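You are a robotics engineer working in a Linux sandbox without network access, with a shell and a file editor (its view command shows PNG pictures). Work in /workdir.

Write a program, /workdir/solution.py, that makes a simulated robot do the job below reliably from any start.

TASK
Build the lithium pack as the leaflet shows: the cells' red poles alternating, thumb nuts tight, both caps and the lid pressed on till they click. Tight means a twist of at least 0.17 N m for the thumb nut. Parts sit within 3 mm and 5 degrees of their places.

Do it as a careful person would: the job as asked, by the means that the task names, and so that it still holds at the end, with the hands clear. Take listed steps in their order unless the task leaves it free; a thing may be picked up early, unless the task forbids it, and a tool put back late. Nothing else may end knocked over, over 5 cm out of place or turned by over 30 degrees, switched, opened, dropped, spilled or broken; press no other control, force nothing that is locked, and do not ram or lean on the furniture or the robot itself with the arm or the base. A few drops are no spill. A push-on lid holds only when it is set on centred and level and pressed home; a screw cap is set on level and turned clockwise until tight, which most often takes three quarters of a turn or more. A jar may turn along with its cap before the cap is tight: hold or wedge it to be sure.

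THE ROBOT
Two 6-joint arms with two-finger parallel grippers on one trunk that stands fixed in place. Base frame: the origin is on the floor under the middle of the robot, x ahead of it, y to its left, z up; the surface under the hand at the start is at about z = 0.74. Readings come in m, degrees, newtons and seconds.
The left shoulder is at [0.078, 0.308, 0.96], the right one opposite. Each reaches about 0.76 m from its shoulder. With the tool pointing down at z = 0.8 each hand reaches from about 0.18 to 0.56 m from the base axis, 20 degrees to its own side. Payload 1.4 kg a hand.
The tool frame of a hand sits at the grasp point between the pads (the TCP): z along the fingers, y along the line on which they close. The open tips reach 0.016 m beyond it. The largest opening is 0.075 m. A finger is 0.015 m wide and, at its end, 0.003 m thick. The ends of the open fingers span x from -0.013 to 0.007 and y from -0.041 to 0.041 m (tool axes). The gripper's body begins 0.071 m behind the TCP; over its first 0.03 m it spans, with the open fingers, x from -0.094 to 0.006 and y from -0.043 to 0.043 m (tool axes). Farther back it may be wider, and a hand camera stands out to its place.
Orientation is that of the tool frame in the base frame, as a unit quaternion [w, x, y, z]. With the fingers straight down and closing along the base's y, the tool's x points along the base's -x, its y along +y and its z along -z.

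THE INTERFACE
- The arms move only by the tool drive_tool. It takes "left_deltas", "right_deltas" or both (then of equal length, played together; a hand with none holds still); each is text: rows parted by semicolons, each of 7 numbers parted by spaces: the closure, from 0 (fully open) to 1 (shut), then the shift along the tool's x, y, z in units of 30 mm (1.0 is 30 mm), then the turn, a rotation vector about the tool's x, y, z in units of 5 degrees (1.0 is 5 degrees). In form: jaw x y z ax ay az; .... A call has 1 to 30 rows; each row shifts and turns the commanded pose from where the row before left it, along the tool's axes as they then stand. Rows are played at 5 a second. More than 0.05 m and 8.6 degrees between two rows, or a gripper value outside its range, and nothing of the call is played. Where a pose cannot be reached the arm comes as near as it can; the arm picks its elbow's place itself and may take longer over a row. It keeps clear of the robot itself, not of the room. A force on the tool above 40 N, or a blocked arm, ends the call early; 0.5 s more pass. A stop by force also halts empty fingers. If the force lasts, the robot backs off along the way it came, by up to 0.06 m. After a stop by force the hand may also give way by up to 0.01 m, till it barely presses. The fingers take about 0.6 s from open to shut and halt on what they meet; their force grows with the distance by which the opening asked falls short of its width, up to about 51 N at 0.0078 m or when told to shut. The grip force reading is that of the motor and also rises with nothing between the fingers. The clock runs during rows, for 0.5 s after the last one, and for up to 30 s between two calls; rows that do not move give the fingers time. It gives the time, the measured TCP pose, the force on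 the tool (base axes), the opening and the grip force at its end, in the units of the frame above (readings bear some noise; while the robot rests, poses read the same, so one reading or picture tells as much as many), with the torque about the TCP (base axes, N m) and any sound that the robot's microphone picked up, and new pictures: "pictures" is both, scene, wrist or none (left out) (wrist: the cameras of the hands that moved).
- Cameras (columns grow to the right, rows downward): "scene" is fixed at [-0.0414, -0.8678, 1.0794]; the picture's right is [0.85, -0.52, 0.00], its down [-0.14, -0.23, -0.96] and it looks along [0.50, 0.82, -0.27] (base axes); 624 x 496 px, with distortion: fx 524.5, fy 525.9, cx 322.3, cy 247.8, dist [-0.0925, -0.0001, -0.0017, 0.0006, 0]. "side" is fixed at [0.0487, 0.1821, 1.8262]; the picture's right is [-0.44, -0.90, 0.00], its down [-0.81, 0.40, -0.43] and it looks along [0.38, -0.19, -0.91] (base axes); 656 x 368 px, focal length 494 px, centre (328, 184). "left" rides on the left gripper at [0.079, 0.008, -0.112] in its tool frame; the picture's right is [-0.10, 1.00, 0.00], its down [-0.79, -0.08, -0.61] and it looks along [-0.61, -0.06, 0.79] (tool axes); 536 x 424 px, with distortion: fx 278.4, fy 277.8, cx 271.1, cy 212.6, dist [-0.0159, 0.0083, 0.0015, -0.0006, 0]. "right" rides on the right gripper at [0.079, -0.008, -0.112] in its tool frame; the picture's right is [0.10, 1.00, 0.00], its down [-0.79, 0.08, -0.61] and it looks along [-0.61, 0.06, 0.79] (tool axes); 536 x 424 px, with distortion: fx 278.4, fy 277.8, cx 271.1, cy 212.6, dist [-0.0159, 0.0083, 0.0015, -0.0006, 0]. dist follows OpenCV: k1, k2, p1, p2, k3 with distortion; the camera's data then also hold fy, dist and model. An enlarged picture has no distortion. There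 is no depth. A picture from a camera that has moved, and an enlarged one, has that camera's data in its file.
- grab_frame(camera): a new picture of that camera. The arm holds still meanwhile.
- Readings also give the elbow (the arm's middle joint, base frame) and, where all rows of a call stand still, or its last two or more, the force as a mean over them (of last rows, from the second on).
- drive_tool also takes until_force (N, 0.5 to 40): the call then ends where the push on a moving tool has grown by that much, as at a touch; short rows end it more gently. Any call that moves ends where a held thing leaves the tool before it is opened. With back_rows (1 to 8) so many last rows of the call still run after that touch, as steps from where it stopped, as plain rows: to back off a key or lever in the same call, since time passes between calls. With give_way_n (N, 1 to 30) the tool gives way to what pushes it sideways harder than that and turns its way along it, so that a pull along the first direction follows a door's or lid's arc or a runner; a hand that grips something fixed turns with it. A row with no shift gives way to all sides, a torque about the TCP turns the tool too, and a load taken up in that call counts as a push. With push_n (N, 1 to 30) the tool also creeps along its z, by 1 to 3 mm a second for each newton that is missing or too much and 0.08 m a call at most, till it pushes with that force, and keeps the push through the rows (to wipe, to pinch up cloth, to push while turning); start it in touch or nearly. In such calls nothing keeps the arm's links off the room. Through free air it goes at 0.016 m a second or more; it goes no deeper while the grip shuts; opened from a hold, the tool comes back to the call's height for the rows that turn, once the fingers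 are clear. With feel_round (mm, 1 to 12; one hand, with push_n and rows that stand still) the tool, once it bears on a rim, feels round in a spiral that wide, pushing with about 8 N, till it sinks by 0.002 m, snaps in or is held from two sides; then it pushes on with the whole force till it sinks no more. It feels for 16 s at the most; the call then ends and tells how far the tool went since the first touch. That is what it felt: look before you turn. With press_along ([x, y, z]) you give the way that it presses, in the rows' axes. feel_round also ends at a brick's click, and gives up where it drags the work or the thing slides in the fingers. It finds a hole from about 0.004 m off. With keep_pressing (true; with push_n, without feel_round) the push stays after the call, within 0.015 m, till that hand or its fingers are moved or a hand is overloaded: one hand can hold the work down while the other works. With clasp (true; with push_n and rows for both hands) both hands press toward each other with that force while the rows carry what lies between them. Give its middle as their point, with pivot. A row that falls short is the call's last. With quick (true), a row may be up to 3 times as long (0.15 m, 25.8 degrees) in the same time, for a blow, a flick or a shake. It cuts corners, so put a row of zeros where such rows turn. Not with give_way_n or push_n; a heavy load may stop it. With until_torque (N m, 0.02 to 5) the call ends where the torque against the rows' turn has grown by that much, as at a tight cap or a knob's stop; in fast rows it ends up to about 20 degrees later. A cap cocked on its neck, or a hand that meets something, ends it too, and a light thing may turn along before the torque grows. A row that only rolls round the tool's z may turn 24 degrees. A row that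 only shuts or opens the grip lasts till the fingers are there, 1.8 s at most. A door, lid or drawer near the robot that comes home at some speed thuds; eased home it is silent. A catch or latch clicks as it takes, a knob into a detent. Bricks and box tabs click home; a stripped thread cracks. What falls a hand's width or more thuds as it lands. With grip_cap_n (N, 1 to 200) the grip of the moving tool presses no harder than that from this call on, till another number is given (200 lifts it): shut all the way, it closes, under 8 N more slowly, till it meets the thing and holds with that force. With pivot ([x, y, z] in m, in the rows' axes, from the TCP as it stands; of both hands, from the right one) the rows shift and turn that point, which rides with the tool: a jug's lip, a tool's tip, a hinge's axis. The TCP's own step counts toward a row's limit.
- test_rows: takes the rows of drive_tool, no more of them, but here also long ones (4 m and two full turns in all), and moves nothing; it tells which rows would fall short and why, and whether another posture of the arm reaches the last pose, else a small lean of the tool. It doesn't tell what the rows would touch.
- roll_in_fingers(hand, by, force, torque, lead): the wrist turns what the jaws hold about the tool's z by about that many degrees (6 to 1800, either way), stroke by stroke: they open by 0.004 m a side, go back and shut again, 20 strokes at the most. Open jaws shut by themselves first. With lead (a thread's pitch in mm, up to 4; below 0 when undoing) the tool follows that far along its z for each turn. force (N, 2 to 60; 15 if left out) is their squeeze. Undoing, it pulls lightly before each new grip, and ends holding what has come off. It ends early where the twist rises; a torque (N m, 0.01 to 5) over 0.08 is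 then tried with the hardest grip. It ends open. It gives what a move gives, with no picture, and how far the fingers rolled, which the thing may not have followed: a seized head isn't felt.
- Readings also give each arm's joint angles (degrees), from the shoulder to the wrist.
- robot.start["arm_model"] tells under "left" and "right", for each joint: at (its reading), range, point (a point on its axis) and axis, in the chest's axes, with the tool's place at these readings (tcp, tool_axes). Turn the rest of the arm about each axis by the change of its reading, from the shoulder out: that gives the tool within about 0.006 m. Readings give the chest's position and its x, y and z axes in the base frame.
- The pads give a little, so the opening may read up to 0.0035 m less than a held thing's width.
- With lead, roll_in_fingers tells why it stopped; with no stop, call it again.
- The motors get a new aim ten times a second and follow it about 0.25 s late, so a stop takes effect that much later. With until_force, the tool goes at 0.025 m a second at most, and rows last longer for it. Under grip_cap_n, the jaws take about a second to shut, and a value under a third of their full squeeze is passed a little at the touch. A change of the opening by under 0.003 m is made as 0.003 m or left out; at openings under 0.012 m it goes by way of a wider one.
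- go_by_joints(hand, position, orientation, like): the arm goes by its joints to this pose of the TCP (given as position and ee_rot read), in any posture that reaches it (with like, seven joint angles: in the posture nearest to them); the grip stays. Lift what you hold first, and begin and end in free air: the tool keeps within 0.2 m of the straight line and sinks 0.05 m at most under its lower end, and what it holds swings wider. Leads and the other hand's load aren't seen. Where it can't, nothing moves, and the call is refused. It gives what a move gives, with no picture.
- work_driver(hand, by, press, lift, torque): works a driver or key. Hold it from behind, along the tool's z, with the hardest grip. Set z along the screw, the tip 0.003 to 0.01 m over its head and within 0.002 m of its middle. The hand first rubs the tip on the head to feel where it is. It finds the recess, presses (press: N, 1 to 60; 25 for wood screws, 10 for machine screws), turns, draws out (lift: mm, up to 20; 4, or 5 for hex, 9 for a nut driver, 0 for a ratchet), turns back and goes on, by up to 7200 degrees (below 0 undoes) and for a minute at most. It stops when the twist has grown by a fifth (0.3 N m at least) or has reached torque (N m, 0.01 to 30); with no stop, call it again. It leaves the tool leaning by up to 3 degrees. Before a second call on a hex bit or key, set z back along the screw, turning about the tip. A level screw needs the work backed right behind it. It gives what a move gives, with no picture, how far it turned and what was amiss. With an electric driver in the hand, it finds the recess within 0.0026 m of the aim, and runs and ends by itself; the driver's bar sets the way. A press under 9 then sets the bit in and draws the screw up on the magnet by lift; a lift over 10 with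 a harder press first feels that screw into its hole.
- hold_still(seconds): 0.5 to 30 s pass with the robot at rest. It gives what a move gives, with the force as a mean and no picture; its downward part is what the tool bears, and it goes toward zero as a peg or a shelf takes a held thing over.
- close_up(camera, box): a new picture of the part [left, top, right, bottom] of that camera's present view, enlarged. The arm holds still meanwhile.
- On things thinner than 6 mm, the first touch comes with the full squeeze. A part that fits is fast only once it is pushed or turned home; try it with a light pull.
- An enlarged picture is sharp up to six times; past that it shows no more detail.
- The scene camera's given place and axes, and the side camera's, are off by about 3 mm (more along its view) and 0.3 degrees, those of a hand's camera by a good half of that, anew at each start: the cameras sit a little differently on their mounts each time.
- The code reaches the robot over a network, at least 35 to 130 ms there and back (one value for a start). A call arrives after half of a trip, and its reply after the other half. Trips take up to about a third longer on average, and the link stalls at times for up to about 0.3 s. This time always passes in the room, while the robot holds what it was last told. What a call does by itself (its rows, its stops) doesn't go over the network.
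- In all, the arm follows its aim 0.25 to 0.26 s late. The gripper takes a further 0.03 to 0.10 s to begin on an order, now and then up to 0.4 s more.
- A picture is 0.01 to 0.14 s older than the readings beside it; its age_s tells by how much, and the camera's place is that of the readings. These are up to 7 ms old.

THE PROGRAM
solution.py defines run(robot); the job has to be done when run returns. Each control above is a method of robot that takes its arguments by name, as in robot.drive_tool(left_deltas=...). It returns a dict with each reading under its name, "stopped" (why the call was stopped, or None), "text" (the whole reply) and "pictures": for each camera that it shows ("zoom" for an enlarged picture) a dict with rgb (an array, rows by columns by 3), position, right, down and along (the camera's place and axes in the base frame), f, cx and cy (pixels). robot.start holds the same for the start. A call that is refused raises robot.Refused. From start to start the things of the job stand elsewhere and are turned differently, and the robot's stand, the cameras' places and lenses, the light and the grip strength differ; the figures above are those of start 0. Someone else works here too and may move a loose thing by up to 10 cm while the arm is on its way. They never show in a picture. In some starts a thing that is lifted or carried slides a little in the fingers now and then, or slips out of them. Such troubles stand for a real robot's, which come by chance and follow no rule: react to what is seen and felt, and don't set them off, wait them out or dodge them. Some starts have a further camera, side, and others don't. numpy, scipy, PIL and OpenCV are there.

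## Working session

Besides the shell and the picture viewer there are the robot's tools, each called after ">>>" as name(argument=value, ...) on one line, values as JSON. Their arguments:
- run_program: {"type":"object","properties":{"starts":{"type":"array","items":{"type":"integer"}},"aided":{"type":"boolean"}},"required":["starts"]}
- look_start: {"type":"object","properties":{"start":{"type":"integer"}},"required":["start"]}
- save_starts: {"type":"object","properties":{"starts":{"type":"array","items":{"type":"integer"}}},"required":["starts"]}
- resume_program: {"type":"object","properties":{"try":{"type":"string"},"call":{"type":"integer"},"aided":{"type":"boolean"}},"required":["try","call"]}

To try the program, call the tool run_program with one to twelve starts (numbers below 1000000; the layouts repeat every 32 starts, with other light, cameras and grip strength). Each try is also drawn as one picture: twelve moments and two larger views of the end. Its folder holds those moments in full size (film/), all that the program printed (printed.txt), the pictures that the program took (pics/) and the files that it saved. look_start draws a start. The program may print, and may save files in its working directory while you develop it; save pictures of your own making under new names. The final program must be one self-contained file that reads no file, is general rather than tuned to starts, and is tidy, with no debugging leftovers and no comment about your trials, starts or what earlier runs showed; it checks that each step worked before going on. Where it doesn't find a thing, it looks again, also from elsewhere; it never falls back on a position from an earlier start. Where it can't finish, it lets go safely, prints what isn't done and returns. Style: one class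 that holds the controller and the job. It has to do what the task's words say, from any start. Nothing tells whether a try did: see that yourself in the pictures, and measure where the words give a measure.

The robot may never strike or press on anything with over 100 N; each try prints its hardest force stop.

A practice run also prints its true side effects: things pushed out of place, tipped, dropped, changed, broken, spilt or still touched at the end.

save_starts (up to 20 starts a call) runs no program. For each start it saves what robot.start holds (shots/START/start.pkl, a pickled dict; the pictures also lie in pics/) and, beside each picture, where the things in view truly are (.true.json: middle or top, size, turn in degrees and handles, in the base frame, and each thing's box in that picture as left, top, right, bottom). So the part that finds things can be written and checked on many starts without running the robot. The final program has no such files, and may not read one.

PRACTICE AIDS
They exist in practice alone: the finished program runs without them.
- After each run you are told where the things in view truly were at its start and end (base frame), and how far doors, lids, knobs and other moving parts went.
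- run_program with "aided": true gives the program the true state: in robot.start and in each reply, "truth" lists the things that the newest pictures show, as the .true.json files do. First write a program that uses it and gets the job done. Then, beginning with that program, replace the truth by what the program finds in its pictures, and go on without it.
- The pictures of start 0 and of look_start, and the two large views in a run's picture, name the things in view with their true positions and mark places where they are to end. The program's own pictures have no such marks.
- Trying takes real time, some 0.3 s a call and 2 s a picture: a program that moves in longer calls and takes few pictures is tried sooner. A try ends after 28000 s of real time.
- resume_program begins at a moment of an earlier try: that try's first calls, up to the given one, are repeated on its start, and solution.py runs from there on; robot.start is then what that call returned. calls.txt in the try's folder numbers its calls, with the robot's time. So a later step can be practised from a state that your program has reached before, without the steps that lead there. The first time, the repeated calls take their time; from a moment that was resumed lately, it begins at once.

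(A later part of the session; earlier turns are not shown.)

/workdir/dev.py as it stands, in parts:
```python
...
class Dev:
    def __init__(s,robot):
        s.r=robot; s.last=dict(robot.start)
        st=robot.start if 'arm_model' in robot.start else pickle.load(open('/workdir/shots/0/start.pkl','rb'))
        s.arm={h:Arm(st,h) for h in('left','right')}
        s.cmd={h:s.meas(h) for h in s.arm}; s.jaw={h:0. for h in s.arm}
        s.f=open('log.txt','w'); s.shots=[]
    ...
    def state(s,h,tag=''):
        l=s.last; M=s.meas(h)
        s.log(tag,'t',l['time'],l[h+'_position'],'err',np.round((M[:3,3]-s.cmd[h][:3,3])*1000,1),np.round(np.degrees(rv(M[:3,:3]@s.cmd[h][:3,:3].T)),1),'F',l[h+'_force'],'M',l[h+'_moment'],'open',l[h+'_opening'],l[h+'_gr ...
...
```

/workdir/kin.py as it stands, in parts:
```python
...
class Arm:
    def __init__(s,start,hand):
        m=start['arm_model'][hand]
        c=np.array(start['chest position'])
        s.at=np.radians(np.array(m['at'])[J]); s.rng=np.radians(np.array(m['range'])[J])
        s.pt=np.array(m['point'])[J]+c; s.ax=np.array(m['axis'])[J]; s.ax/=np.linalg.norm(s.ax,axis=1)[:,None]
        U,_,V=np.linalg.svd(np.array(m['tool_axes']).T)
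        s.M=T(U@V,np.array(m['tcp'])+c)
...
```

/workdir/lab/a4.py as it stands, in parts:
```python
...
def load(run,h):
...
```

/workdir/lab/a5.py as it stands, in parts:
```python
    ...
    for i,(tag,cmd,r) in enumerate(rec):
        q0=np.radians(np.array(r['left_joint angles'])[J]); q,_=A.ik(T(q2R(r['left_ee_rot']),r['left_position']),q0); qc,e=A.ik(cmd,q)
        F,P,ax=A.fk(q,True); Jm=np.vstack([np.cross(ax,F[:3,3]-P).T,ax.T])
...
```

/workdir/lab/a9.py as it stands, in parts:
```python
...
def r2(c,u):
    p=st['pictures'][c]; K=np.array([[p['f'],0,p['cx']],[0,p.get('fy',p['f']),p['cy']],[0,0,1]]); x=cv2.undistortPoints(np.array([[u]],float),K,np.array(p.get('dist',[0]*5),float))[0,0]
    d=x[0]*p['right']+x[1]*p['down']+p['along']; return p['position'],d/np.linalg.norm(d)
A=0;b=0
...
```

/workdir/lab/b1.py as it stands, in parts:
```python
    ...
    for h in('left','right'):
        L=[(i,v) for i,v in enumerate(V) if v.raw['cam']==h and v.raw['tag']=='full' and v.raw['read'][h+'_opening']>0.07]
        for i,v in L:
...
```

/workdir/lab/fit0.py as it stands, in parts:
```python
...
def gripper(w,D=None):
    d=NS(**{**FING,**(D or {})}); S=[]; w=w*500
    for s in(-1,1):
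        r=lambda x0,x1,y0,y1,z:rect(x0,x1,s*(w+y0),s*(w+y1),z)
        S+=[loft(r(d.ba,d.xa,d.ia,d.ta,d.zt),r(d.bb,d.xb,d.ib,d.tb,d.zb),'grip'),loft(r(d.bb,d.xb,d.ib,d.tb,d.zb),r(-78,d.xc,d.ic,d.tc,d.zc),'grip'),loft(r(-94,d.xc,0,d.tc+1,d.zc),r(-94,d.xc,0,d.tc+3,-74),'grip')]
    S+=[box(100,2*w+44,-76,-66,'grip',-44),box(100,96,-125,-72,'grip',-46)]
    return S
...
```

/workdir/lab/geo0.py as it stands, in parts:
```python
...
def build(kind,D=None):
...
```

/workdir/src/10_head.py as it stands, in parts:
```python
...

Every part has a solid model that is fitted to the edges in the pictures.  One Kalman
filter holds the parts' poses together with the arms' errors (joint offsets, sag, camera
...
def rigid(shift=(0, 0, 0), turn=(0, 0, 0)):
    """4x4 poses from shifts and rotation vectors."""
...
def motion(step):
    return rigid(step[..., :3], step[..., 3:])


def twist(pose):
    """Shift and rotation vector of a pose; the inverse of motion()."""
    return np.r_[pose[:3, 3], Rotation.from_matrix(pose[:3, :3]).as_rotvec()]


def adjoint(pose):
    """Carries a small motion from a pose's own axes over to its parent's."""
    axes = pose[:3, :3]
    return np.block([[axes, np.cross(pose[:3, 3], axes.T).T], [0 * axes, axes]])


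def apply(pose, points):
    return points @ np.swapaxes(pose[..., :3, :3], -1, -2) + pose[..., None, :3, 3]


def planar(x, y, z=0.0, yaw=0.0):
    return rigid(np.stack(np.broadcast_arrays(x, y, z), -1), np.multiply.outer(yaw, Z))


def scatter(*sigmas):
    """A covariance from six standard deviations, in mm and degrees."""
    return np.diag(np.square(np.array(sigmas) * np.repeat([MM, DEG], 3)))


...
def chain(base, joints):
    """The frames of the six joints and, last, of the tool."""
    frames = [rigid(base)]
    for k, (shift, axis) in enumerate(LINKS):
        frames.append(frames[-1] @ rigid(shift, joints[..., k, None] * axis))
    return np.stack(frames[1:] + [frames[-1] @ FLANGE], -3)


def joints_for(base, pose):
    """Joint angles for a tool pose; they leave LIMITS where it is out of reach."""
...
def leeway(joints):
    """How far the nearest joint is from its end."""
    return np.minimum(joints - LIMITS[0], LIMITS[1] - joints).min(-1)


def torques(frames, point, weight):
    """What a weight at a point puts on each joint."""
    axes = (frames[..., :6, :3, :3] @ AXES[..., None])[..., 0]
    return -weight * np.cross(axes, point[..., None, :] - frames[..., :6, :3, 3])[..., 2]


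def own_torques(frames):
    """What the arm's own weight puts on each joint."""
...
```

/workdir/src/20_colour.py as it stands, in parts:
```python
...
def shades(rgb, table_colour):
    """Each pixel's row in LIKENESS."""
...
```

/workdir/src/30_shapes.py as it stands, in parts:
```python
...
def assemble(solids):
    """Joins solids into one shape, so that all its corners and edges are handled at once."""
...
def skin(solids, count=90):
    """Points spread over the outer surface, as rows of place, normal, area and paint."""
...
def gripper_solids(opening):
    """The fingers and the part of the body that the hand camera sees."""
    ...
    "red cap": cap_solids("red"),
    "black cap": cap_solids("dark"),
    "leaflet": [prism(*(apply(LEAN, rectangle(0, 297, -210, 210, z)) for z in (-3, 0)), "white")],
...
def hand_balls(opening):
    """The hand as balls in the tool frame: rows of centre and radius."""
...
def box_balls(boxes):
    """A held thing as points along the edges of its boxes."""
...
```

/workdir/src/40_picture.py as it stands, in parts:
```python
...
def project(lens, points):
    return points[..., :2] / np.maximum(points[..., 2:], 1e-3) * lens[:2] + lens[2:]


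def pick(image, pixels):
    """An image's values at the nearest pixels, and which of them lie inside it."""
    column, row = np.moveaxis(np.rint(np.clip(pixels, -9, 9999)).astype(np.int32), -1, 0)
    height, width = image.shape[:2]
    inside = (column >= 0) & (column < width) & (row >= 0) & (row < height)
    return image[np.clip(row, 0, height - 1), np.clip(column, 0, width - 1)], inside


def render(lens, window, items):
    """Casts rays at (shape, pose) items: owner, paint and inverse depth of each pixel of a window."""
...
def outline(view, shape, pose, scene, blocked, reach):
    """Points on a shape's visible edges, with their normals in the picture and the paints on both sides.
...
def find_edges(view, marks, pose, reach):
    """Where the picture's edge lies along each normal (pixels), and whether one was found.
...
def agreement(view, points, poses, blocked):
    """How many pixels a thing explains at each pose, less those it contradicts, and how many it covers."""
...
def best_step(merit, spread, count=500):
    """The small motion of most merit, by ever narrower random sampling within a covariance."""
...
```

```bash
cd /workdir; df -h . | tail -1; cat runs/008_start14/calls.txt | head -5; cat runs/008_start14/pics/064_left.json | head -c 600; echo
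cat > src/60_class.py <<'E'
# ---------------------------------------------------------------- the controller and the job

STOCK = {"case": 1, "rack": 1, "cell": 4, "lid": 1, "spacer": 3, "bar": 3, "nut": 6, "red cap": 1, "black cap": 1}
WEIGHTS = {"cell": 5.7, "lid": 1.5}
ON_TABLE = scatter(0, 0, 0.25, 0.1, 0.1, 0)
OFFSETS, PLAY, SAG, STAND, MOUNT = (slice(k, k + 6) for k in range(0, 30, 6))
ARM_ERRORS = np.r_[np.array([0.4, 0.6, 0.6, 3.5, 1, 2.5, 0.1, 0.06, 0.06, 0.1, 0.15, 0.1, 0, 0.03, 0.04, 0.2, 0.15, 0]) * DEG,
                   np.sqrt(np.diag(scatter(20, 6, 12, 0.25, 0.7, 0.25))), np.sqrt(np.diag(scatter(1.4, 1.4, 2.2, 0.2, 0.2, 0.2)))]
USUAL_SAG = np.array([0, 0.07, 0.06, 0.55, 1.03, 0]) * DEG
# Viewpoints of the left hand (x, y, z, yaw, outward tilt); the right hand's are mirrored.
VIEWPOINTS = [(0.25, 0.10, 1.00, -10, -8), (0.33, 0.11, 1.00, -20, 14), (0.34, 0.27, 0.98, -100, 0), (0.38, 0.38, 1.00, 10, 16),
              (0.33, 0.27, 0.98, 80, 0), (0.25, 0.42, 1.00, 25, -8)]
PARKED = (0.20, 0.50, 1.00, 50, 0)
# The robot's own platform, trunk and shoulders: middle and half size.
ROBOT = [((0, 0, 0.7), (0.145, 0.46, 0.17)), ((0, 0, 1.2), (0.06, 0.06, 0.5)),
         ((0.06, 0.3, 1.1), (0.06, 0.06, 0.3)), ((0.06, -0.3, 1.1), (0.06, 0.06, 0.3))]


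class PackBuilder:
    def __init__(self, robot):
        self.robot = robot
        self.shapes = {kind: assemble(solids) for kind, solids in SOLIDS.items()}
        self.skins = {kind: skin(solids) for kind, solids in SOLIDS.items()}
        self.hands = [self.new_hand(name, number) for number, name in enumerate(("left", "right"))]
        kinds = [kind for kind, count in STOCK.items() for _ in range(count)]
        self.things = [Record(name=f"{kind} {k}", kind=kind, parent=None, pose=np.eye(4), known=False, misses=0,
                              columns=slice(60 + 6 * k, 66 + 6 * k)) for k, kind in enumerate(kinds)]
        self.case, self.rack = self.things[:2]
        self.leaflet = Record(name="leaflet", kind="leaflet", parent=None, pose=np.eye(4), known=False)
        self.covariance = np.zeros((60 + 6 * len(kinds),) * 2)
        self.table_outline = None
        self.doubt_arms()

    def new_hand(self, name, number):
        start = self.robot.start
        points = np.array(start["arm_model"][name]["point"]) + start["chest position"]
        hand = Record(name=name, side=1 - 2 * number, base=np.r_[points[0, :2], points[1, 2]], parent=None, held=None,
                      columns=slice(30 * number, 30 * number + 30), errors=np.zeros(30), trim=np.zeros(6), weight=0.0,
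                      aim=self.reading(start, name), opening=start[name + "_opening"], jaw=0.0, white=None)
        hand.errors[SAG] = USUAL_SAG
        hand.mount = inv(hand.aim) @ self.picture_pose(start["pictures"][name])
        hand.joints = hand.wanted = joints_for(hand.base, hand.aim)
        return hand

    @staticmethod
    def reading(reply, name):
        return rigid(reply[name + "_position"], Rotation.from_quat(np.roll(reply[name + "_ee_rot"], -1)).as_rotvec())

    @staticmethod
    def picture_pose(picture):
        axes = np.c_[picture["right"], picture["down"], picture["along"]]
        return rigid(picture["position"], Rotation.from_matrix(axes).as_rotvec())

    def of_kind(self, kind):
        return [thing for thing in self.things if thing.kind == kind]

    # ------------------------------------------------------------ the filter

    def doubt_arms(self):
        """Starts the arms' errors afresh: large in each joint, but small at the tool in a usual pose."""
        self.covariance[:] = 0
        for hand in self.hands:
            self.covariance[hand.columns, hand.columns] = np.diag(ARM_ERRORS**2)
            self.refresh(hand)
            rows = (adjoint(inv(hand.pose)) @ hand.jacobian)[:3]
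            shared = self.covariance @ rows.T
            self.covariance -= shared @ solve(rows @ shared + np.eye(3) * (12 * MM)**2, shared.T)

    def loads(self, hand, joints):
        """The torques on the joints from the arm itself, and from what the hand bears."""
        frames = chain(hand.base, joints)
        middle = apply(hand.held.pose, np.array([[0, 0, 0.05]])) if hand.held else np.zeros((1, 3))
        return own_torques(frames), torques(frames, apply(frames[..., 6, :, :], middle)[..., 0, :], hand.weight)

    def bend(self, hand, joints):
        """By how much the true joint angles exceed their readings."""
        return hand.errors[OFFSETS] + hand.errors[PLAY] + hand.errors[SAG] * sum(self.loads(hand, joints))

    @staticmethod
    def stand(hand):
        return rigid(hand.base) @ motion(hand.errors[STAND]) @ rigid(-hand.base)

    def refresh(self, hand):
        """Works out the true tool and camera poses, and how they depend on the arm's errors."""
        frames = self.stand(hand) @ chain(hand.base, hand.joints + self.bend(hand, hand.joints))
        hand.pose, hand.camera = frames[6], frames[6] @ hand.mount @ motion(hand.errors[MOUNT])
        axes = (frames[:6, :3, :3] @ AXES[..., None])[..., 0]
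        screws = np.c_[np.cross(frames[:6, :3, 3], axes), axes].T
        hand.jacobian = np.zeros((6, len(self.covariance)))
        hand.jacobian[:, hand.columns][:, :24] = np.c_[screws, screws, screws * sum(self.loads(hand, hand.joints)),
                                                       adjoint(rigid(hand.base))]

    def joints_now(self, hand, joints):
        """Takes in new joint readings; the play in the joints is the less known the more they moved."""
        moved = abs(joints - hand.joints)
        kept = np.exp(-moved.sum() / 0.6 - moved / (1.0 * DEG))
        columns = np.arange(len(self.covariance))[hand.columns][PLAY]
        hand.errors[PLAY] *= kept
        self.covariance[columns] *= kept[:, None]
        self.covariance[:, columns] *= kept
        self.covariance[columns, columns] += (1 - kept**2) * ARM_ERRORS[PLAY]**2
        hand.joints = joints
        self.refresh(hand)

    def world(self, thing):
        return self.world(thing.parent) @ thing.pose if thing.parent else thing.pose

    def jacobian(self, thing):
        """How a thing's place in the world depends on the filter's state."""
        if hasattr(thing, "jacobian"):
            return thing.jacobian
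        rows = self.jacobian(thing.parent).copy() if thing.parent else np.zeros((6, len(self.covariance)))
        if thing.columns:
            rows[:, thing.columns] = adjoint(self.world(thing))
        return rows

    def attach(self, thing, parent, pose, spread):
        """Gives a thing a new parent (the table, a hand, the rack or the case) and pose on it."""
        thing.parent, thing.pose, thing.known, thing.misses = parent, pose, True, 0
        self.covariance[thing.columns] = self.covariance[:, thing.columns] = 0
        self.loosen(thing, spread)

    def loosen(self, thing, spread):
        free = np.r_[np.ones(5), thing.kind not in ROUND]
        self.covariance[thing.columns, thing.columns] += spread * np.outer(free, free)

    def foresee(self, hand, thing):
        """A thing's pose in the camera, with its dependence on the state."""
        rows = self.jacobian(thing) - hand.jacobian
        rows[:, hand.columns][:, MOUNT] -= adjoint(hand.camera)
        return inv(hand.camera) @ self.world(thing), adjoint(inv(self.world(thing))) @ rows

    def correct(self, rows, fit):
        """Updates the whole state by one thing's fit."""
        shared = self.covariance @ rows.T
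        gain = shared @ inv(np.eye(6) + fit.information @ rows @ shared)
        change = gain @ fit.pull
        self.covariance -= gain @ fit.information @ shared.T
        self.covariance = (self.covariance + self.covariance.T) / 2
        for thing in self.things:
            thing.pose = thing.pose @ motion(change[thing.columns])
        for hand in self.hands:
            hand.errors += change[hand.columns]
            self.refresh(hand)

    # ------------------------------------------------------------ seeing

    def take_picture(self, hand, box=None):
        if box is None:
            picture = self.robot.grab_frame(camera=hand.name)["pictures"][hand.name]
        else:
            picture = self.robot.close_up(camera=hand.name, box=[int(v) for v in box])["pictures"]["zoom"]
        return self.develop(hand, picture)

    def develop(self, hand, picture):
        rgb, lens = picture["rgb"], np.array([picture["f"], picture.get("fy", picture["f"]), picture["cx"] - 0.5, picture["cy"] - 0.5])
        if "dist" in picture:
            matrix = np.array([[lens[0], 0, lens[2]], [0, lens[1], lens[3]], [0, 0, 1]])
            rgb = cv2.undistort(rgb, matrix, np.array(picture["dist"], float))
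        return Record(hand=hand, lens=lens, rgb=rgb.astype(np.float32), raw=rgb, opening=hand.opening, seen=[],
                      whole=(np.zeros(2, int), np.array(rgb.shape[1::-1])),
                      joints=joints_for(hand.base, self.picture_pose(picture) @ inv(hand.mount)))

    def prepare(self, view):
        """Sorts a picture's colours and masks out the gripper."""
        hand = view.hand
        self.joints_now(hand, view.joints)
        view.shades = shades(view.raw, hand.white)
        view.gripper = assemble(gripper_solids(view.opening))
        items = [(view.gripper, inv(hand.camera) @ hand.pose)] + self.items(view, [hand.held] if hand.held else [])
        view.blocked = self.widen(render(view.lens, view.whole, items).owner == 0, 3 + view.lens[0] / 280)

    @staticmethod
    def widen(mask, pixels):
        return cv2.dilate(mask.astype(np.uint8), np.ones((2 * int(pixels) + 1,) * 2, np.uint8)) > 0

    def items(self, view, things):
        return [(self.shapes[thing.kind], inv(view.hand.camera) @ self.world(thing)) for thing in things]

    def others(self, thing=None):
        """The known things but for this one and what rides on it."""
        return [t for t in self.things + [self.leaflet] if t.known and t is not thing and (thing is None or t.parent is not thing)]

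    def riders(self, thing):
        return [t for t in self.things if t.parent is thing]

    def surface(self, thing):
        """The skin of a thing together with what rides on it."""
        parts = [self.skins[thing.kind]]
        for rider in self.riders(thing):
            points = self.skins[rider.kind]
            parts.append(np.c_[apply(rider.pose, points[:, :3]), points[:, 3:6] @ rider.pose[:3, :3].T, points[:, 6:]])
        return np.vstack(parts)

    def marks(self, view, thing, pose, reach):
        """The outline of a thing at a pose, as far as nothing hides it."""
        if thing.kind == "fingers":
            shape, around, blocked = view.gripper, [], np.zeros_like(view.blocked)
            blocked[int(view.lens[3]) + 25:] = True
        else:
            shape, blocked = self.shapes[thing.kind], view.blocked
            around = [(self.shapes[t.kind], pose @ t.pose) for t in self.riders(thing)] + self.items(view, self.others(thing))
        pixels = project(view.lens, apply(pose, shape.corners))
        low, high = np.clip([pixels.min(0) - 7 - reach, pixels.max(0) + 8 + reach], 1, view.whole[1] - 1).astype(int)
        if (high - low).min() < 12:
            return None
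        scene = render(view.lens, (low, high), [(shape, pose)] + around)
        marks = outline(view, shape, pose, scene, blocked, reach)
        marks.pose = pose
        return marks if marks.sharp.sum() >= 6 else None

    def align(self, view, thing, guess, spread, step, reach):
        """Fits a thing's edges to the picture, starting a small motion away from its guessed pose."""
        marks, size = None, np.diag([1, 1, 1] + [0.7 * norm(np.ptp(self.shapes.get(thing.kind, view.gripper).corners, axis=0))] * 3)
        for reach in [r for r in (16, 10, 6) if r < 1.3 * reach] + [4, 3]:
            pose = guess @ motion(step)
            if marks is None or norm(size @ twist(inv(marks.pose) @ pose)) * view.lens[0] > 2.5 * pose[2, 3] or reach == 4 < marks.reach / 2:
                marks = self.marks(view, thing, pose, reach)
                if marks is None:
                    return None
                marks.reach = reach
            target, found = find_edges(view, marks, pose, reach)
            for _ in range(3):
                pose = guess @ motion(step)
                seen = apply(pose, marks.points)
                error = target - (project(view.lens, seen) * marks.normals).sum(1)
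                slope = marks.normals * view.lens[:2] / seen[:, 2:]
                slope = np.c_[slope, -(slope * seen[:, :2]).sum(1) / seen[:, 2]] @ pose[:3, :3]
                slope = np.c_[slope, np.cross(marks.points, slope)]
                weight = found / (1 + (error * 5 / reach)**2) / (reach / 6)**2 * min(1, 50 / max(found.sum(), 1))
                information = slope.T @ (slope * weight[:, None])
                pull = information @ step + slope.T @ (weight * error)
                step = spread @ solve(np.eye(6) + information @ spread, pull)
        blur = inv(np.eye(6) + information @ scatter(0.1, 0.1, 0.15, 0.15, 0.15, 0.1))
        close = found & (abs(error) < 0.8 + 0.2 * MM * view.lens[0] / seen[:, 2])
        return Record(pose=guess @ motion(step), information=blur @ information, pull=blur @ pull,
                      count=marks.sharp.sum(), quality=close[marks.sharp].mean())

    def hidden(self, view, thing, in_front):
        """The pixels that the gripper and the other things take up (all of them, or just those before the thing)."""
        others = self.others(thing)
        first = [thing] + self.riders(thing) if in_front else []
        scene = render(view.lens / 2, (view.whole[0], (view.whole[1] + 1) // 2), self.items(view, first + others))
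        taken = self.widen(scene.owner >= len(first), 1).repeat(2, 0).repeat(2, 1)
        return view.blocked | taken[:view.whole[1][1], :view.whole[1][0]]

    def track(self, view, thing):
        """Looks for a known thing where it should be, then round about.  True if seen, None if out of view."""
        guess, rows = self.foresee(view.hand, thing)
        spread, points = rows @ self.covariance @ rows.T, self.surface(thing)
        _, covered, whole = agreement(view, points, guess, view.blocked)
        if covered < 0.15 * whole or covered < 60 or guess[2, 3] > 0.7:
            return None
        slack = (scatter(5, 5, 5, 5, 5, 5) if thing.parent in self.hands else
                 scatter(2, 2, 3, 2, 2, 3) if thing.parent else scatter(7, 7, 0, 0, 0, 7))
        slack[5, 5] *= thing.kind not in ROUND
        rim = norm(points[:, :2], axis=1).max()
        for added in (0 * slack, slack):
            wide, step = 3 * spread + 0.015 * slack + added, np.zeros(6)
            reach = 2 * np.sqrt(np.diag(wide) @ np.repeat([1, rim**2], 3) / 2) * view.lens[0] / guess[2, 3]
            if reach > 12:
                hidden = self.hidden(view, thing, True)
                step = best_step(lambda steps: agreement(view, points, guess @ motion(steps), hidden)[0], wide)
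            fit = self.align(view, thing, guess, wide, step, min(reach, 9))
            if fit is None or fit.count < 10:
                return None
            if fit.quality > (0.55 if added.any() else 0.45):
                surprise = solve(np.eye(6) + fit.information @ spread, fit.pull)
                if surprise @ spread @ surprise > 30:
                    self.loosen(thing, slack)
                self.correct(rows, fit)
                thing.misses = 0
                view.seen.append(thing)
                return True
        _, covered, whole = agreement(view, points, guess, self.hidden(view, thing, True))
        return False if covered > 0.5 * whole and guess[2, 3] < 0.5 else None

    def track_fingers(self, view):
        """The open fingers show how the camera sits on the hand."""
        fingers = Record(name="fingers", kind="fingers", parent=view.hand, pose=np.eye(4), columns=None)
        guess, rows = self.foresee(view.hand, fingers)
        fit = self.align(view, fingers, guess, 3 * rows @ self.covariance @ rows.T, np.zeros(6), 9)
        if fit and fit.quality > 0.5:
            blur = inv(np.eye(6) + fit.information @ scatter(0.8, 0.8, 0.8, 1, 1, 1))
            self.correct(rows, Record(information=blur @ fit.information, pull=blur @ fit.pull))

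    def discover(self, view, thing, farthest):
        """Searches the picture's unexplained part for a thing whose place is not known."""
        paint, sign, radius = SIGNS[thing.kind]
        sign, pitch = np.array(sign) * MM, max(4, radius / 5) * MM
        spots = np.stack(np.meshgrid(np.arange(0.13, farthest, pitch), np.arange(-0.72, 0.72, pitch), TABLE + sign[2]), -1)[:, :, 0]
        hidden, points = self.hidden(view, thing, False), self.surface(thing)
        seen = apply(inv(view.hand.camera), spots)
        shade, inside = pick(np.where(hidden, -1, view.shades), project(view.lens, seen))
        likeness = LIKENESS[shade, PAINTS.index(paint)] * (inside & (shade >= 0) & (norm(seen, axis=2) < 0.62))
        patch = np.subtract(*(cv2.GaussianBlur(likeness, (0, 0), radius * MM / pitch * k) for k in (0.5, 1.6)))
        peaks = np.argwhere((patch > 0.15) & (patch == cv2.dilate(patch, np.ones((7, 7)))))
        roam = scatter(radius / 2, radius / 2, 0, 0, 0, 0 if thing.kind in ROUND else 120)
        for row, column in sorted(peaks, key=lambda peak: -patch[tuple(peak)])[:6]:
            origin = inv(view.hand.camera) @ rigid(spots[row, column])
            step = best_step(lambda steps: agreement(view, points, origin @ motion(steps) @ rigid(-sign), hidden)[0], roam, 900)
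            guess = origin @ motion(step) @ rigid(-sign)
            merit, covered, whole = agreement(view, points, guess, hidden)
            if covered < 0.6 * whole or merit < 0.15 * covered:
                continue
            self.attach(thing, None, view.hand.camera @ guess, scatter(15, 15, 0, 0, 0, 15) + ON_TABLE)
            rows = self.foresee(view.hand, thing)[1]
            fit = self.align(view, thing, guess, rows @ self.covariance @ rows.T, np.zeros(6), 9)
            thing.known = bool(fit and fit.count >= 12 and fit.quality > 0.6)
            if thing.known:
                self.correct(rows, fit)
                for rider in self.riders(thing):
                    rider.known = True
                view.seen.append(thing)
                return True
        return False

    def study(self, view, things=None, farthest=0.82):
        """Follows the known things in a picture and searches it for the missing ones."""
        self.prepare(view)
        for thing in things or self.things:
            if thing.known and self.track(view, thing) is False:
                thing.misses += 1
                thing.known = thing.misses < 2 or thing.parent is not None
        for kind in STOCK:
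            for thing in self.of_kind(kind):
                if not thing.known and not thing.parent and not self.discover(view, thing, farthest):
                    break
        return view

    def look(self, hand, things=None):
        return self.study(self.take_picture(hand), things)

    def face_case(self, views):
        """Turns the case's model so that its marks lie where the pictures show them; True if they tell."""
        marks = self.skins["case"][self.skins["case"][:, 7] == PAINTS.index("red")]
        votes = np.zeros(2)
        for view in views:
            self.prepare(view)
            both = inv(view.hand.camera) @ self.case.pose @ planar(0, 0, 0, np.array([0, np.pi]))
            votes += agreement(view, marks, both, self.hidden(view, self.case, True))[0]
        if votes[1] > votes[0]:
            self.attach(self.case, None, self.case.pose @ planar(0, 0, 0, np.pi), scatter(2, 2, 0, 0, 0, 1) + ON_TABLE)
        return abs(votes[0] - votes[1]) > 60

    def find_leaflet(self, views):
        """Places the leaflet's board, which the hands must miss and whose drawings are no parts."""
        across, up = np.meshgrid(np.linspace(-0.24, 0.24, 25), np.linspace(-0.03, 0.15, 10))
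        board = np.where((abs(across) < 0.21) & (up > 0), -1, 1).ravel()
        points = np.stack([np.where(up > 0, up / 2, up), across, np.maximum(up, 0) * 0.866], -1).reshape(-1, 3)
        middle, bare = planar(0.7, 0, TABLE), []
        self.leaflet.known = False
        for view in views:
            self.prepare(view)
            likeness = cv2.blur(LIKENESS[view.shades, 0] - 0.5, (5, 5))
            bare.append((view.lens, inv(view.hand.camera) @ middle, likeness * ~self.hidden(view, None, False)))

        def merit(steps):
            seen = (pick(image, project(lens, apply(pose @ motion(steps), points))) for lens, pose, image in bare)
            return sum((value * inside) @ np.where(board > 0, 2.5, -1) for value, inside in seen)

        self.leaflet.pose, self.leaflet.known = middle @ motion(best_step(merit, scatter(70, 110, 0, 0, 0, 12), 700)), True

    def map_table(self, views):
        """The outline of the table top: the hull of where it was seen bare and of what stands on it."""
        spots = np.stack(np.meshgrid(np.arange(0.1, 0.7, 0.005), np.arange(-0.7, 0.7, 0.005), TABLE), -1)[:, :, 0]
        votes = np.zeros(spots.shape[:2], np.float32)
        for view in views:
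            self.prepare(view)
            likeness = (LIKENESS[view.shades, 0] - 0.6) * ~self.hidden(view, None, False)
            value, inside = pick(likeness, project(view.lens, apply(inv(view.hand.camera), spots)))
            votes += value * inside
        _, labels = cv2.connectedComponents(cv2.morphologyEx(np.uint8(votes > 0.2), cv2.MORPH_OPEN, np.ones((7, 7))))
        bare = spots[labels == np.bincount(labels.ravel())[1:].argmax() + 1]
        feet = [self.world(thing)[:3, 3] for thing in self.things if thing.known]
        self.table_outline = cv2.convexHull(np.float32(np.vstack([bare] + feet)[:, :2]))[:, 0]

    def survey(self):
        """Pictures the table from both hands, learns the arms' errors and finds all parts."""
        views = []
        for hand in self.hands:
            self.park(hand)
        for hand in self.hands:
            for viewpoint in VIEWPOINTS:
                self.travel(hand, self.viewpoint(hand, *viewpoint))
                views.append(self.take_picture(hand))
            self.park(hand)
        self.make_out(views)
        return views

    def make_out(self, views):
        now = [hand.joints for hand in self.hands]
        for hand in self.hands:
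            pixels = np.vstack([view.raw[:170:4, ::4].reshape(-1, 3) for view in views if view.hand is hand]).astype(float)
            pixels = pixels[pixels[:, 0] > pixels[:, 2]]
            hand.white = np.median(pixels[pixels.sum(1) > np.percentile(pixels.sum(1), 55)], 0)
        for x, spacer in zip((-0.055, 0, 0.055), self.of_kind("spacer")):
            spacer.parent, spacer.pose = self.rack, rigid((x, 0, 0.008))
        for farthest in (0.58, 0.82):
            self.doubt_arms()
            for thing in self.things:
                self.loosen(thing, scatter(0.7, 3, 0.3, 0.3, 0.7, 0.7) if thing.parent else scatter(15, 15, 0, 0, 0, 8) + ON_TABLE)
            for view in views:
                self.prepare(view)
                self.track_fingers(view)
                self.study(view, farthest=farthest)
            if self.case.known:
                self.face_case(views)
            self.find_leaflet(views)
        self.map_table(views)
        for hand, joints in zip(self.hands, now):
            self.joints_now(hand, joints)

E
cat > src/70_motion.py <<'E'
    # ------------------------------------------------------------ moving

    @staticmethod
    def viewpoint(hand, x, y, z, yaw, tilt):
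        return planar(x, y * hand.side, z, yaw * DEG * hand.side) @ rigid(turn=-tilt * DEG * Y) @ DOWN

    def reach(self, hand, poses):
        """The joint readings at which the tool truly has these poses."""
        joints = joints_for(hand.base, inv(self.stand(hand)) @ poses)
        return joints - self.bend(hand, joints - hand.errors[OFFSETS])

    def tool_at(self, hand, joints):
        return self.stand(hand) @ chain(hand.base, joints + self.bend(hand, joints))[..., 6, :, :]

    def note(self, hand, reply):
        hand.opening = reply[hand.name + "_opening"]
        self.joints_now(hand, joints_for(hand.base, self.reading(reply, hand.name)))
        return reply

    def drive(self, hand, steps, **options):
        """Plays small motions of the commanded pose as rows."""
        units = np.repeat([30 * MM, 5 * DEG], 3)
        for first in range(0, len(steps), 30):
            rows = ";".join(" ".join(f"{v:.5f}" for v in [hand.jaw, *(step / units)]) for step in steps[first:first + 30])
            reply = self.note(hand, self.robot.drive_tool(**{hand.name + "_deltas": rows}, **options))
            if reply["stopped"]:
                self.give_in(hand)
                raise RuntimeError(f"the {hand.name} hand was stopped: {reply['stopped']}")
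            for step in steps[first:first + 30]:
                hand.aim = hand.aim @ motion(step)
        return reply

    @staticmethod
    def give_in(hand):
        """Takes the hand's present pose for the commanded one."""
        hand.aim, hand.wanted, hand.trim = chain(hand.base, hand.joints)[6], hand.joints, np.zeros(6)

    def follow(self, hand, path, pace=0.04, **options):
        """Moves through joint angles, aiming off by what the load and friction hold the soft joints back."""
        path = np.atleast_2d(path)
        aims = np.clip(path + hand.trim - self.loads(hand, path)[1] / STIFFNESS, *(LIMITS + [[0.3 * DEG], [-0.3 * DEG]]))
        fine = self.between(np.vstack([joints_for(hand.base, hand.aim), aims]), 2 * DEG)
        poses = chain(hand.base, fine)[:, 6]
        turns = Rotation.from_matrix((inv(poses[:-1]) @ poses[1:])[:, :3, :3]).magnitude()
        rows = np.r_[0, np.cumsum(np.maximum(norm(np.diff(poses[:, :3, 3], axis=0), axis=1) / pace, turns / (8.2 * DEG)) + 1e-9)]
        share = np.linspace(0, 1, int(1.25 * rows[-1]) + 2)[1:]
        share -= 0.24 * np.sin(2 * np.pi * share) / (2 * np.pi)
        poses = chain(hand.base, np.stack([np.interp(share * rows[-1], rows, column) for column in fine.T], 1))[:, 6]
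        hand.wanted = path[-1]
        return self.drive(hand, [twist(step) for step in inv(np.r_[[hand.aim], poses[:-1]]) @ poses], **options)

    @staticmethod
    def between(corners, gap):
        """A line through joint angles, filled in."""
        return np.vstack([corners[:1]] + [np.linspace(a, b, int(abs(b - a).max() / gap) + 2)[1:] for a, b in zip(corners, corners[1:])])

    def clearance(self, tools, opening, held=None, skip=()):
        """The least gap round the hand at each tool pose; held is a kind and its pose in the tool."""
        balls = hand_balls(opening)
        if held:
            points = box_balls(BOXES[held[0]])
            balls = np.vstack([balls, np.c_[apply(held[1], points[:, :3]), points[:, 3]]])
        points = apply(tools, balls[:, :3])
        gaps = points[..., 2] - TABLE
        boxes = [(rigid(middle), np.array(half)) for middle, half in ROBOT]
        for thing in self.others():
            if thing not in skip and thing.parent not in self.hands:
                boxes += [(self.world(thing) @ rigid(np.array([x, y, (z0 + z1) / 2]) * MM), np.array([dx, dy, z1 - z0]) * MM / 2)
                          for dx, dy, z0, z1, x, y in BOXES[thing.kind]]
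        low, high = points.min((0, 1)) - 0.06, points.max((0, 1)) + 0.06
        for pose, half in boxes:
            extent = abs(pose[:3, :3]) @ half
            if (pose[:3, 3] + extent > low).all() and (pose[:3, 3] - extent < high).all():
                out = abs((points - pose[:3, 3]) @ pose[:3, :3]) - half
                gaps = np.minimum(gaps, norm(np.maximum(out, 0), axis=-1) + np.minimum(out.max(-1), 0))
        return (gaps - balls[:, 3]).min(-1)

    def route(self, hand, goal):
        """A clear way to the goal's joint angles: straight if it can be, else over or round things."""
        ends, dice = np.array([hand.wanted, goal]), np.random.default_rng(0)
        held = hand.held and (hand.held.kind, hand.held.pose)
        opening = hand.opening if held else max(hand.opening, 0.075 * (1 - hand.jaw))
        tools = self.tool_at(hand, ends)
        room = self.clearance(tools, opening, held)
        inward = (hand.base - tools[:, :3, 3]) * [1, 1, 0]
        inward /= norm(inward, axis=1)[:, None]
        detours = [up * Z + back * inward for up, back in sorted(product((0, 0.02, 0.04, 0.07, 0.1, 0.14, 0.19), (0, 0.05, 0.1)), key=sum)]
        detours += [dice.normal(0.06 * Z, 0.05, (2, 3)) for _ in range(40)]
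        best = (-np.inf, None)
        for detour in detours:
            vias = np.clip(self.reach(hand, rigid(detour) @ tools), *(LIMITS + [[3 * DEG], [-3 * DEG]]))
            path = self.between([ends[0], *vias, ends[1]], 2.5 * DEG)
            poses = self.tool_at(hand, path)
            away = norm(poses[:, None, :3, 3] - tools[:, :3, 3], axis=2)
            spare = (self.clearance(poses, opening, held) - np.minimum(0.018, (room - 0.003 + 0.12 * away).min(1))).min()
            if spare > 0:
                return path
            best = max(best, (spare, path), key=lambda option: option[0])
        if best[0] < -0.008:
            raise RuntimeError(f"no clear way for the {hand.name} hand")
        return best[1]

    def travel(self, hand, pose):
        goal = np.clip(self.reach(hand, pose), *(LIMITS + [[DEG], [-DEG]]))
        path = self.route(hand, goal)
        hand.trim = np.zeros(6)
        return self.follow(hand, path, 0.03 if hand.held else 0.045)

    def park(self, hand):
        pose = self.viewpoint(hand, *PARKED)
        if norm(hand.pose[:3, 3] - pose[:3, 3]) > 0.03:
            self.travel(hand, pose)

E
cat > src/90_run.py <<'E'

def run(robot):
    PackBuilder(robot).build()
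E
cat > make.sh <<'E'
#!/bin/sh
cd /workdir; cat src/*.py > pack.py; python3 -c "import ast;ast.parse(open('pack.py').read())"
E
chmod +x make.sh; ./make.sh
cat > solution.py <<'E'
import os; os.environ['OPENBLAS_NUM_THREADS']='1'
import sys; sys.path.insert(0,'/workdir')
import pickle, pack
def run(robot):
    class B(pack.PackBuilder):
        def develop(s,hand,p): s.pics.append((hand.name,dict(p),hand.opening)); return super().develop(hand,p)
        def make_out(s,views): pass
    b=B(robot); b.pics=[]; b.survey()
    pickle.dump((dict(robot.start),b.pics),open('survey.pkl','wb'))
E
OPENBLAS_NUM_THREADS=1 python3 - <<'E'
import time,pickle,numpy as np
t=time.time(); import pack; print(time.time()-t)
from types import SimpleNamespace as NS
st=pickle.load(open('shots/3/start.pkl','rb')); b=pack.PackBuilder(NS(start=st)); print(time.time()-t)
for h in b.hands:
    print(np.degrees(h.joints).round(1),st[h.name+'_joint angles'],(pack.chain(h.base,h.joints)[6]-h.aim).round(5).max())
    for v in pack.VIEWPOINTS+[pack.PARKED]: q=b.reach(h,b.viewpoint(h,*v)); print(np.degrees(q).round(),np.degrees(pack.leeway(q)).round(), len(b.route(h,q)))
print({k:len(v) for k,v in b.skins.items()})
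E
```

```text
/dev/vda        252G  2.0G   80G   3% /
1 2.0 s drive_tool
2 3.4 s drive_tool
3 4.5 s hold_still
4 6.9 s drive_tool
5 8.0 s hold_still
{"position": [0.4317, 0.3656, 0.942], "right": [-0.9953, 0.0974, -0.0068], "down": [0.0729, 0.7876, 0.6118], "along": [0.0649, 0.6084, -0.791], "f": 278.4, "cx": 271.1, "cy": 212.6, "fy": 277.8, "dist": [-0.0159, 0.0083, 0.0015, -0.0006, 0], "model": "radial", "age_s": 0.041}
0.4994537830352783
0.5236334800720215
[-27.    9.    5.3 -14.2  -0.3  27.1] [27.1, 9.0, 0.0, 95.2, 75.8, 89.7, 27.2] 0.0
[-40.  15.  -6.  -3.  -4.  29.] 1.0 9
[-35.   9.  -2. -22.   4.  15.] 20.0 9
[-15.   2.  12. -15.  -0. -85.] 13.0 48
[ 14.   7.   1. -25.  -1.  -4.] 23.0 20
[  3.   1.  13. -15.  -0.  77.] 13.0 24
[31.  6.  5. -4.  1. -6.] 2.0 27
[ 54.   3.   6. -10.  -0.  -4.] 8.0 36
[ 29.2  12.3   1.6 -13.3   0.  -28.9] [29.1, 12.3, 0.0, 91.6, 76.7, 89.9, 29.0] 0.0
[ 40.  15.  -6.  -3.   4. -29.] 1.0 8
[ 35.   9.  -2. -22.  -4. -15.] 20.0 9
[ 15.   2.  12. -15.  -0.  85.] 13.0 49
[-14.   7.   1. -25.   1.   4.] 23.0 21
[ -3.   1.  13. -15.  -0. -77.] 13.0 23
[-31.   6.   5.  -4.  -1.   6.] 2.0 27
[-54.   3.   6. -10.  -0.   4.] 8.0 37
{'case': 330, 'cell': 358, 'rack': 270, 'lid': 180, 'spacer': 180, 'bar': 90, 'nut': 180, 'red cap': 180, 'black cap': 180, 'leaflet': 180}
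```

```bash
cd /workdir && ls && cat make.sh && cat solution.py && wc -l src/*.py
```

```text
__pycache__
dev.py
kin.py
lab
make.sh
mont.py
pack.py
pics
runs
shots
solution.py
src
start0
tmp
#!/bin/sh
cd /workdir; cat src/*.py > pack.py; python3 -c "import ast;ast.parse(open('pack.py').read())"
import os; os.environ['OPENBLAS_NUM_THREADS']='1'
import sys; sys.path.insert(0,'/workdir')
import pickle, pack
def run(robot):
    class B(pack.PackBuilder):
        def develop(s,hand,p): s.pics.append((hand.name,dict(p),hand.opening)); return super().develop(hand,p)
        def make_out(s,views): pass
    b=B(robot); b.pics=[]; b.survey()
    pickle.dump((dict(robot.start),b.pics),open('survey.pkl','wb'))
  115 src/10_head.py
   43 src/20_colour.py
  152 src/30_shapes.py
  121 src/40_picture.py
  413 src/60_class.py
  113 src/70_motion.py
    3 src/90_run.py
  960 total
```

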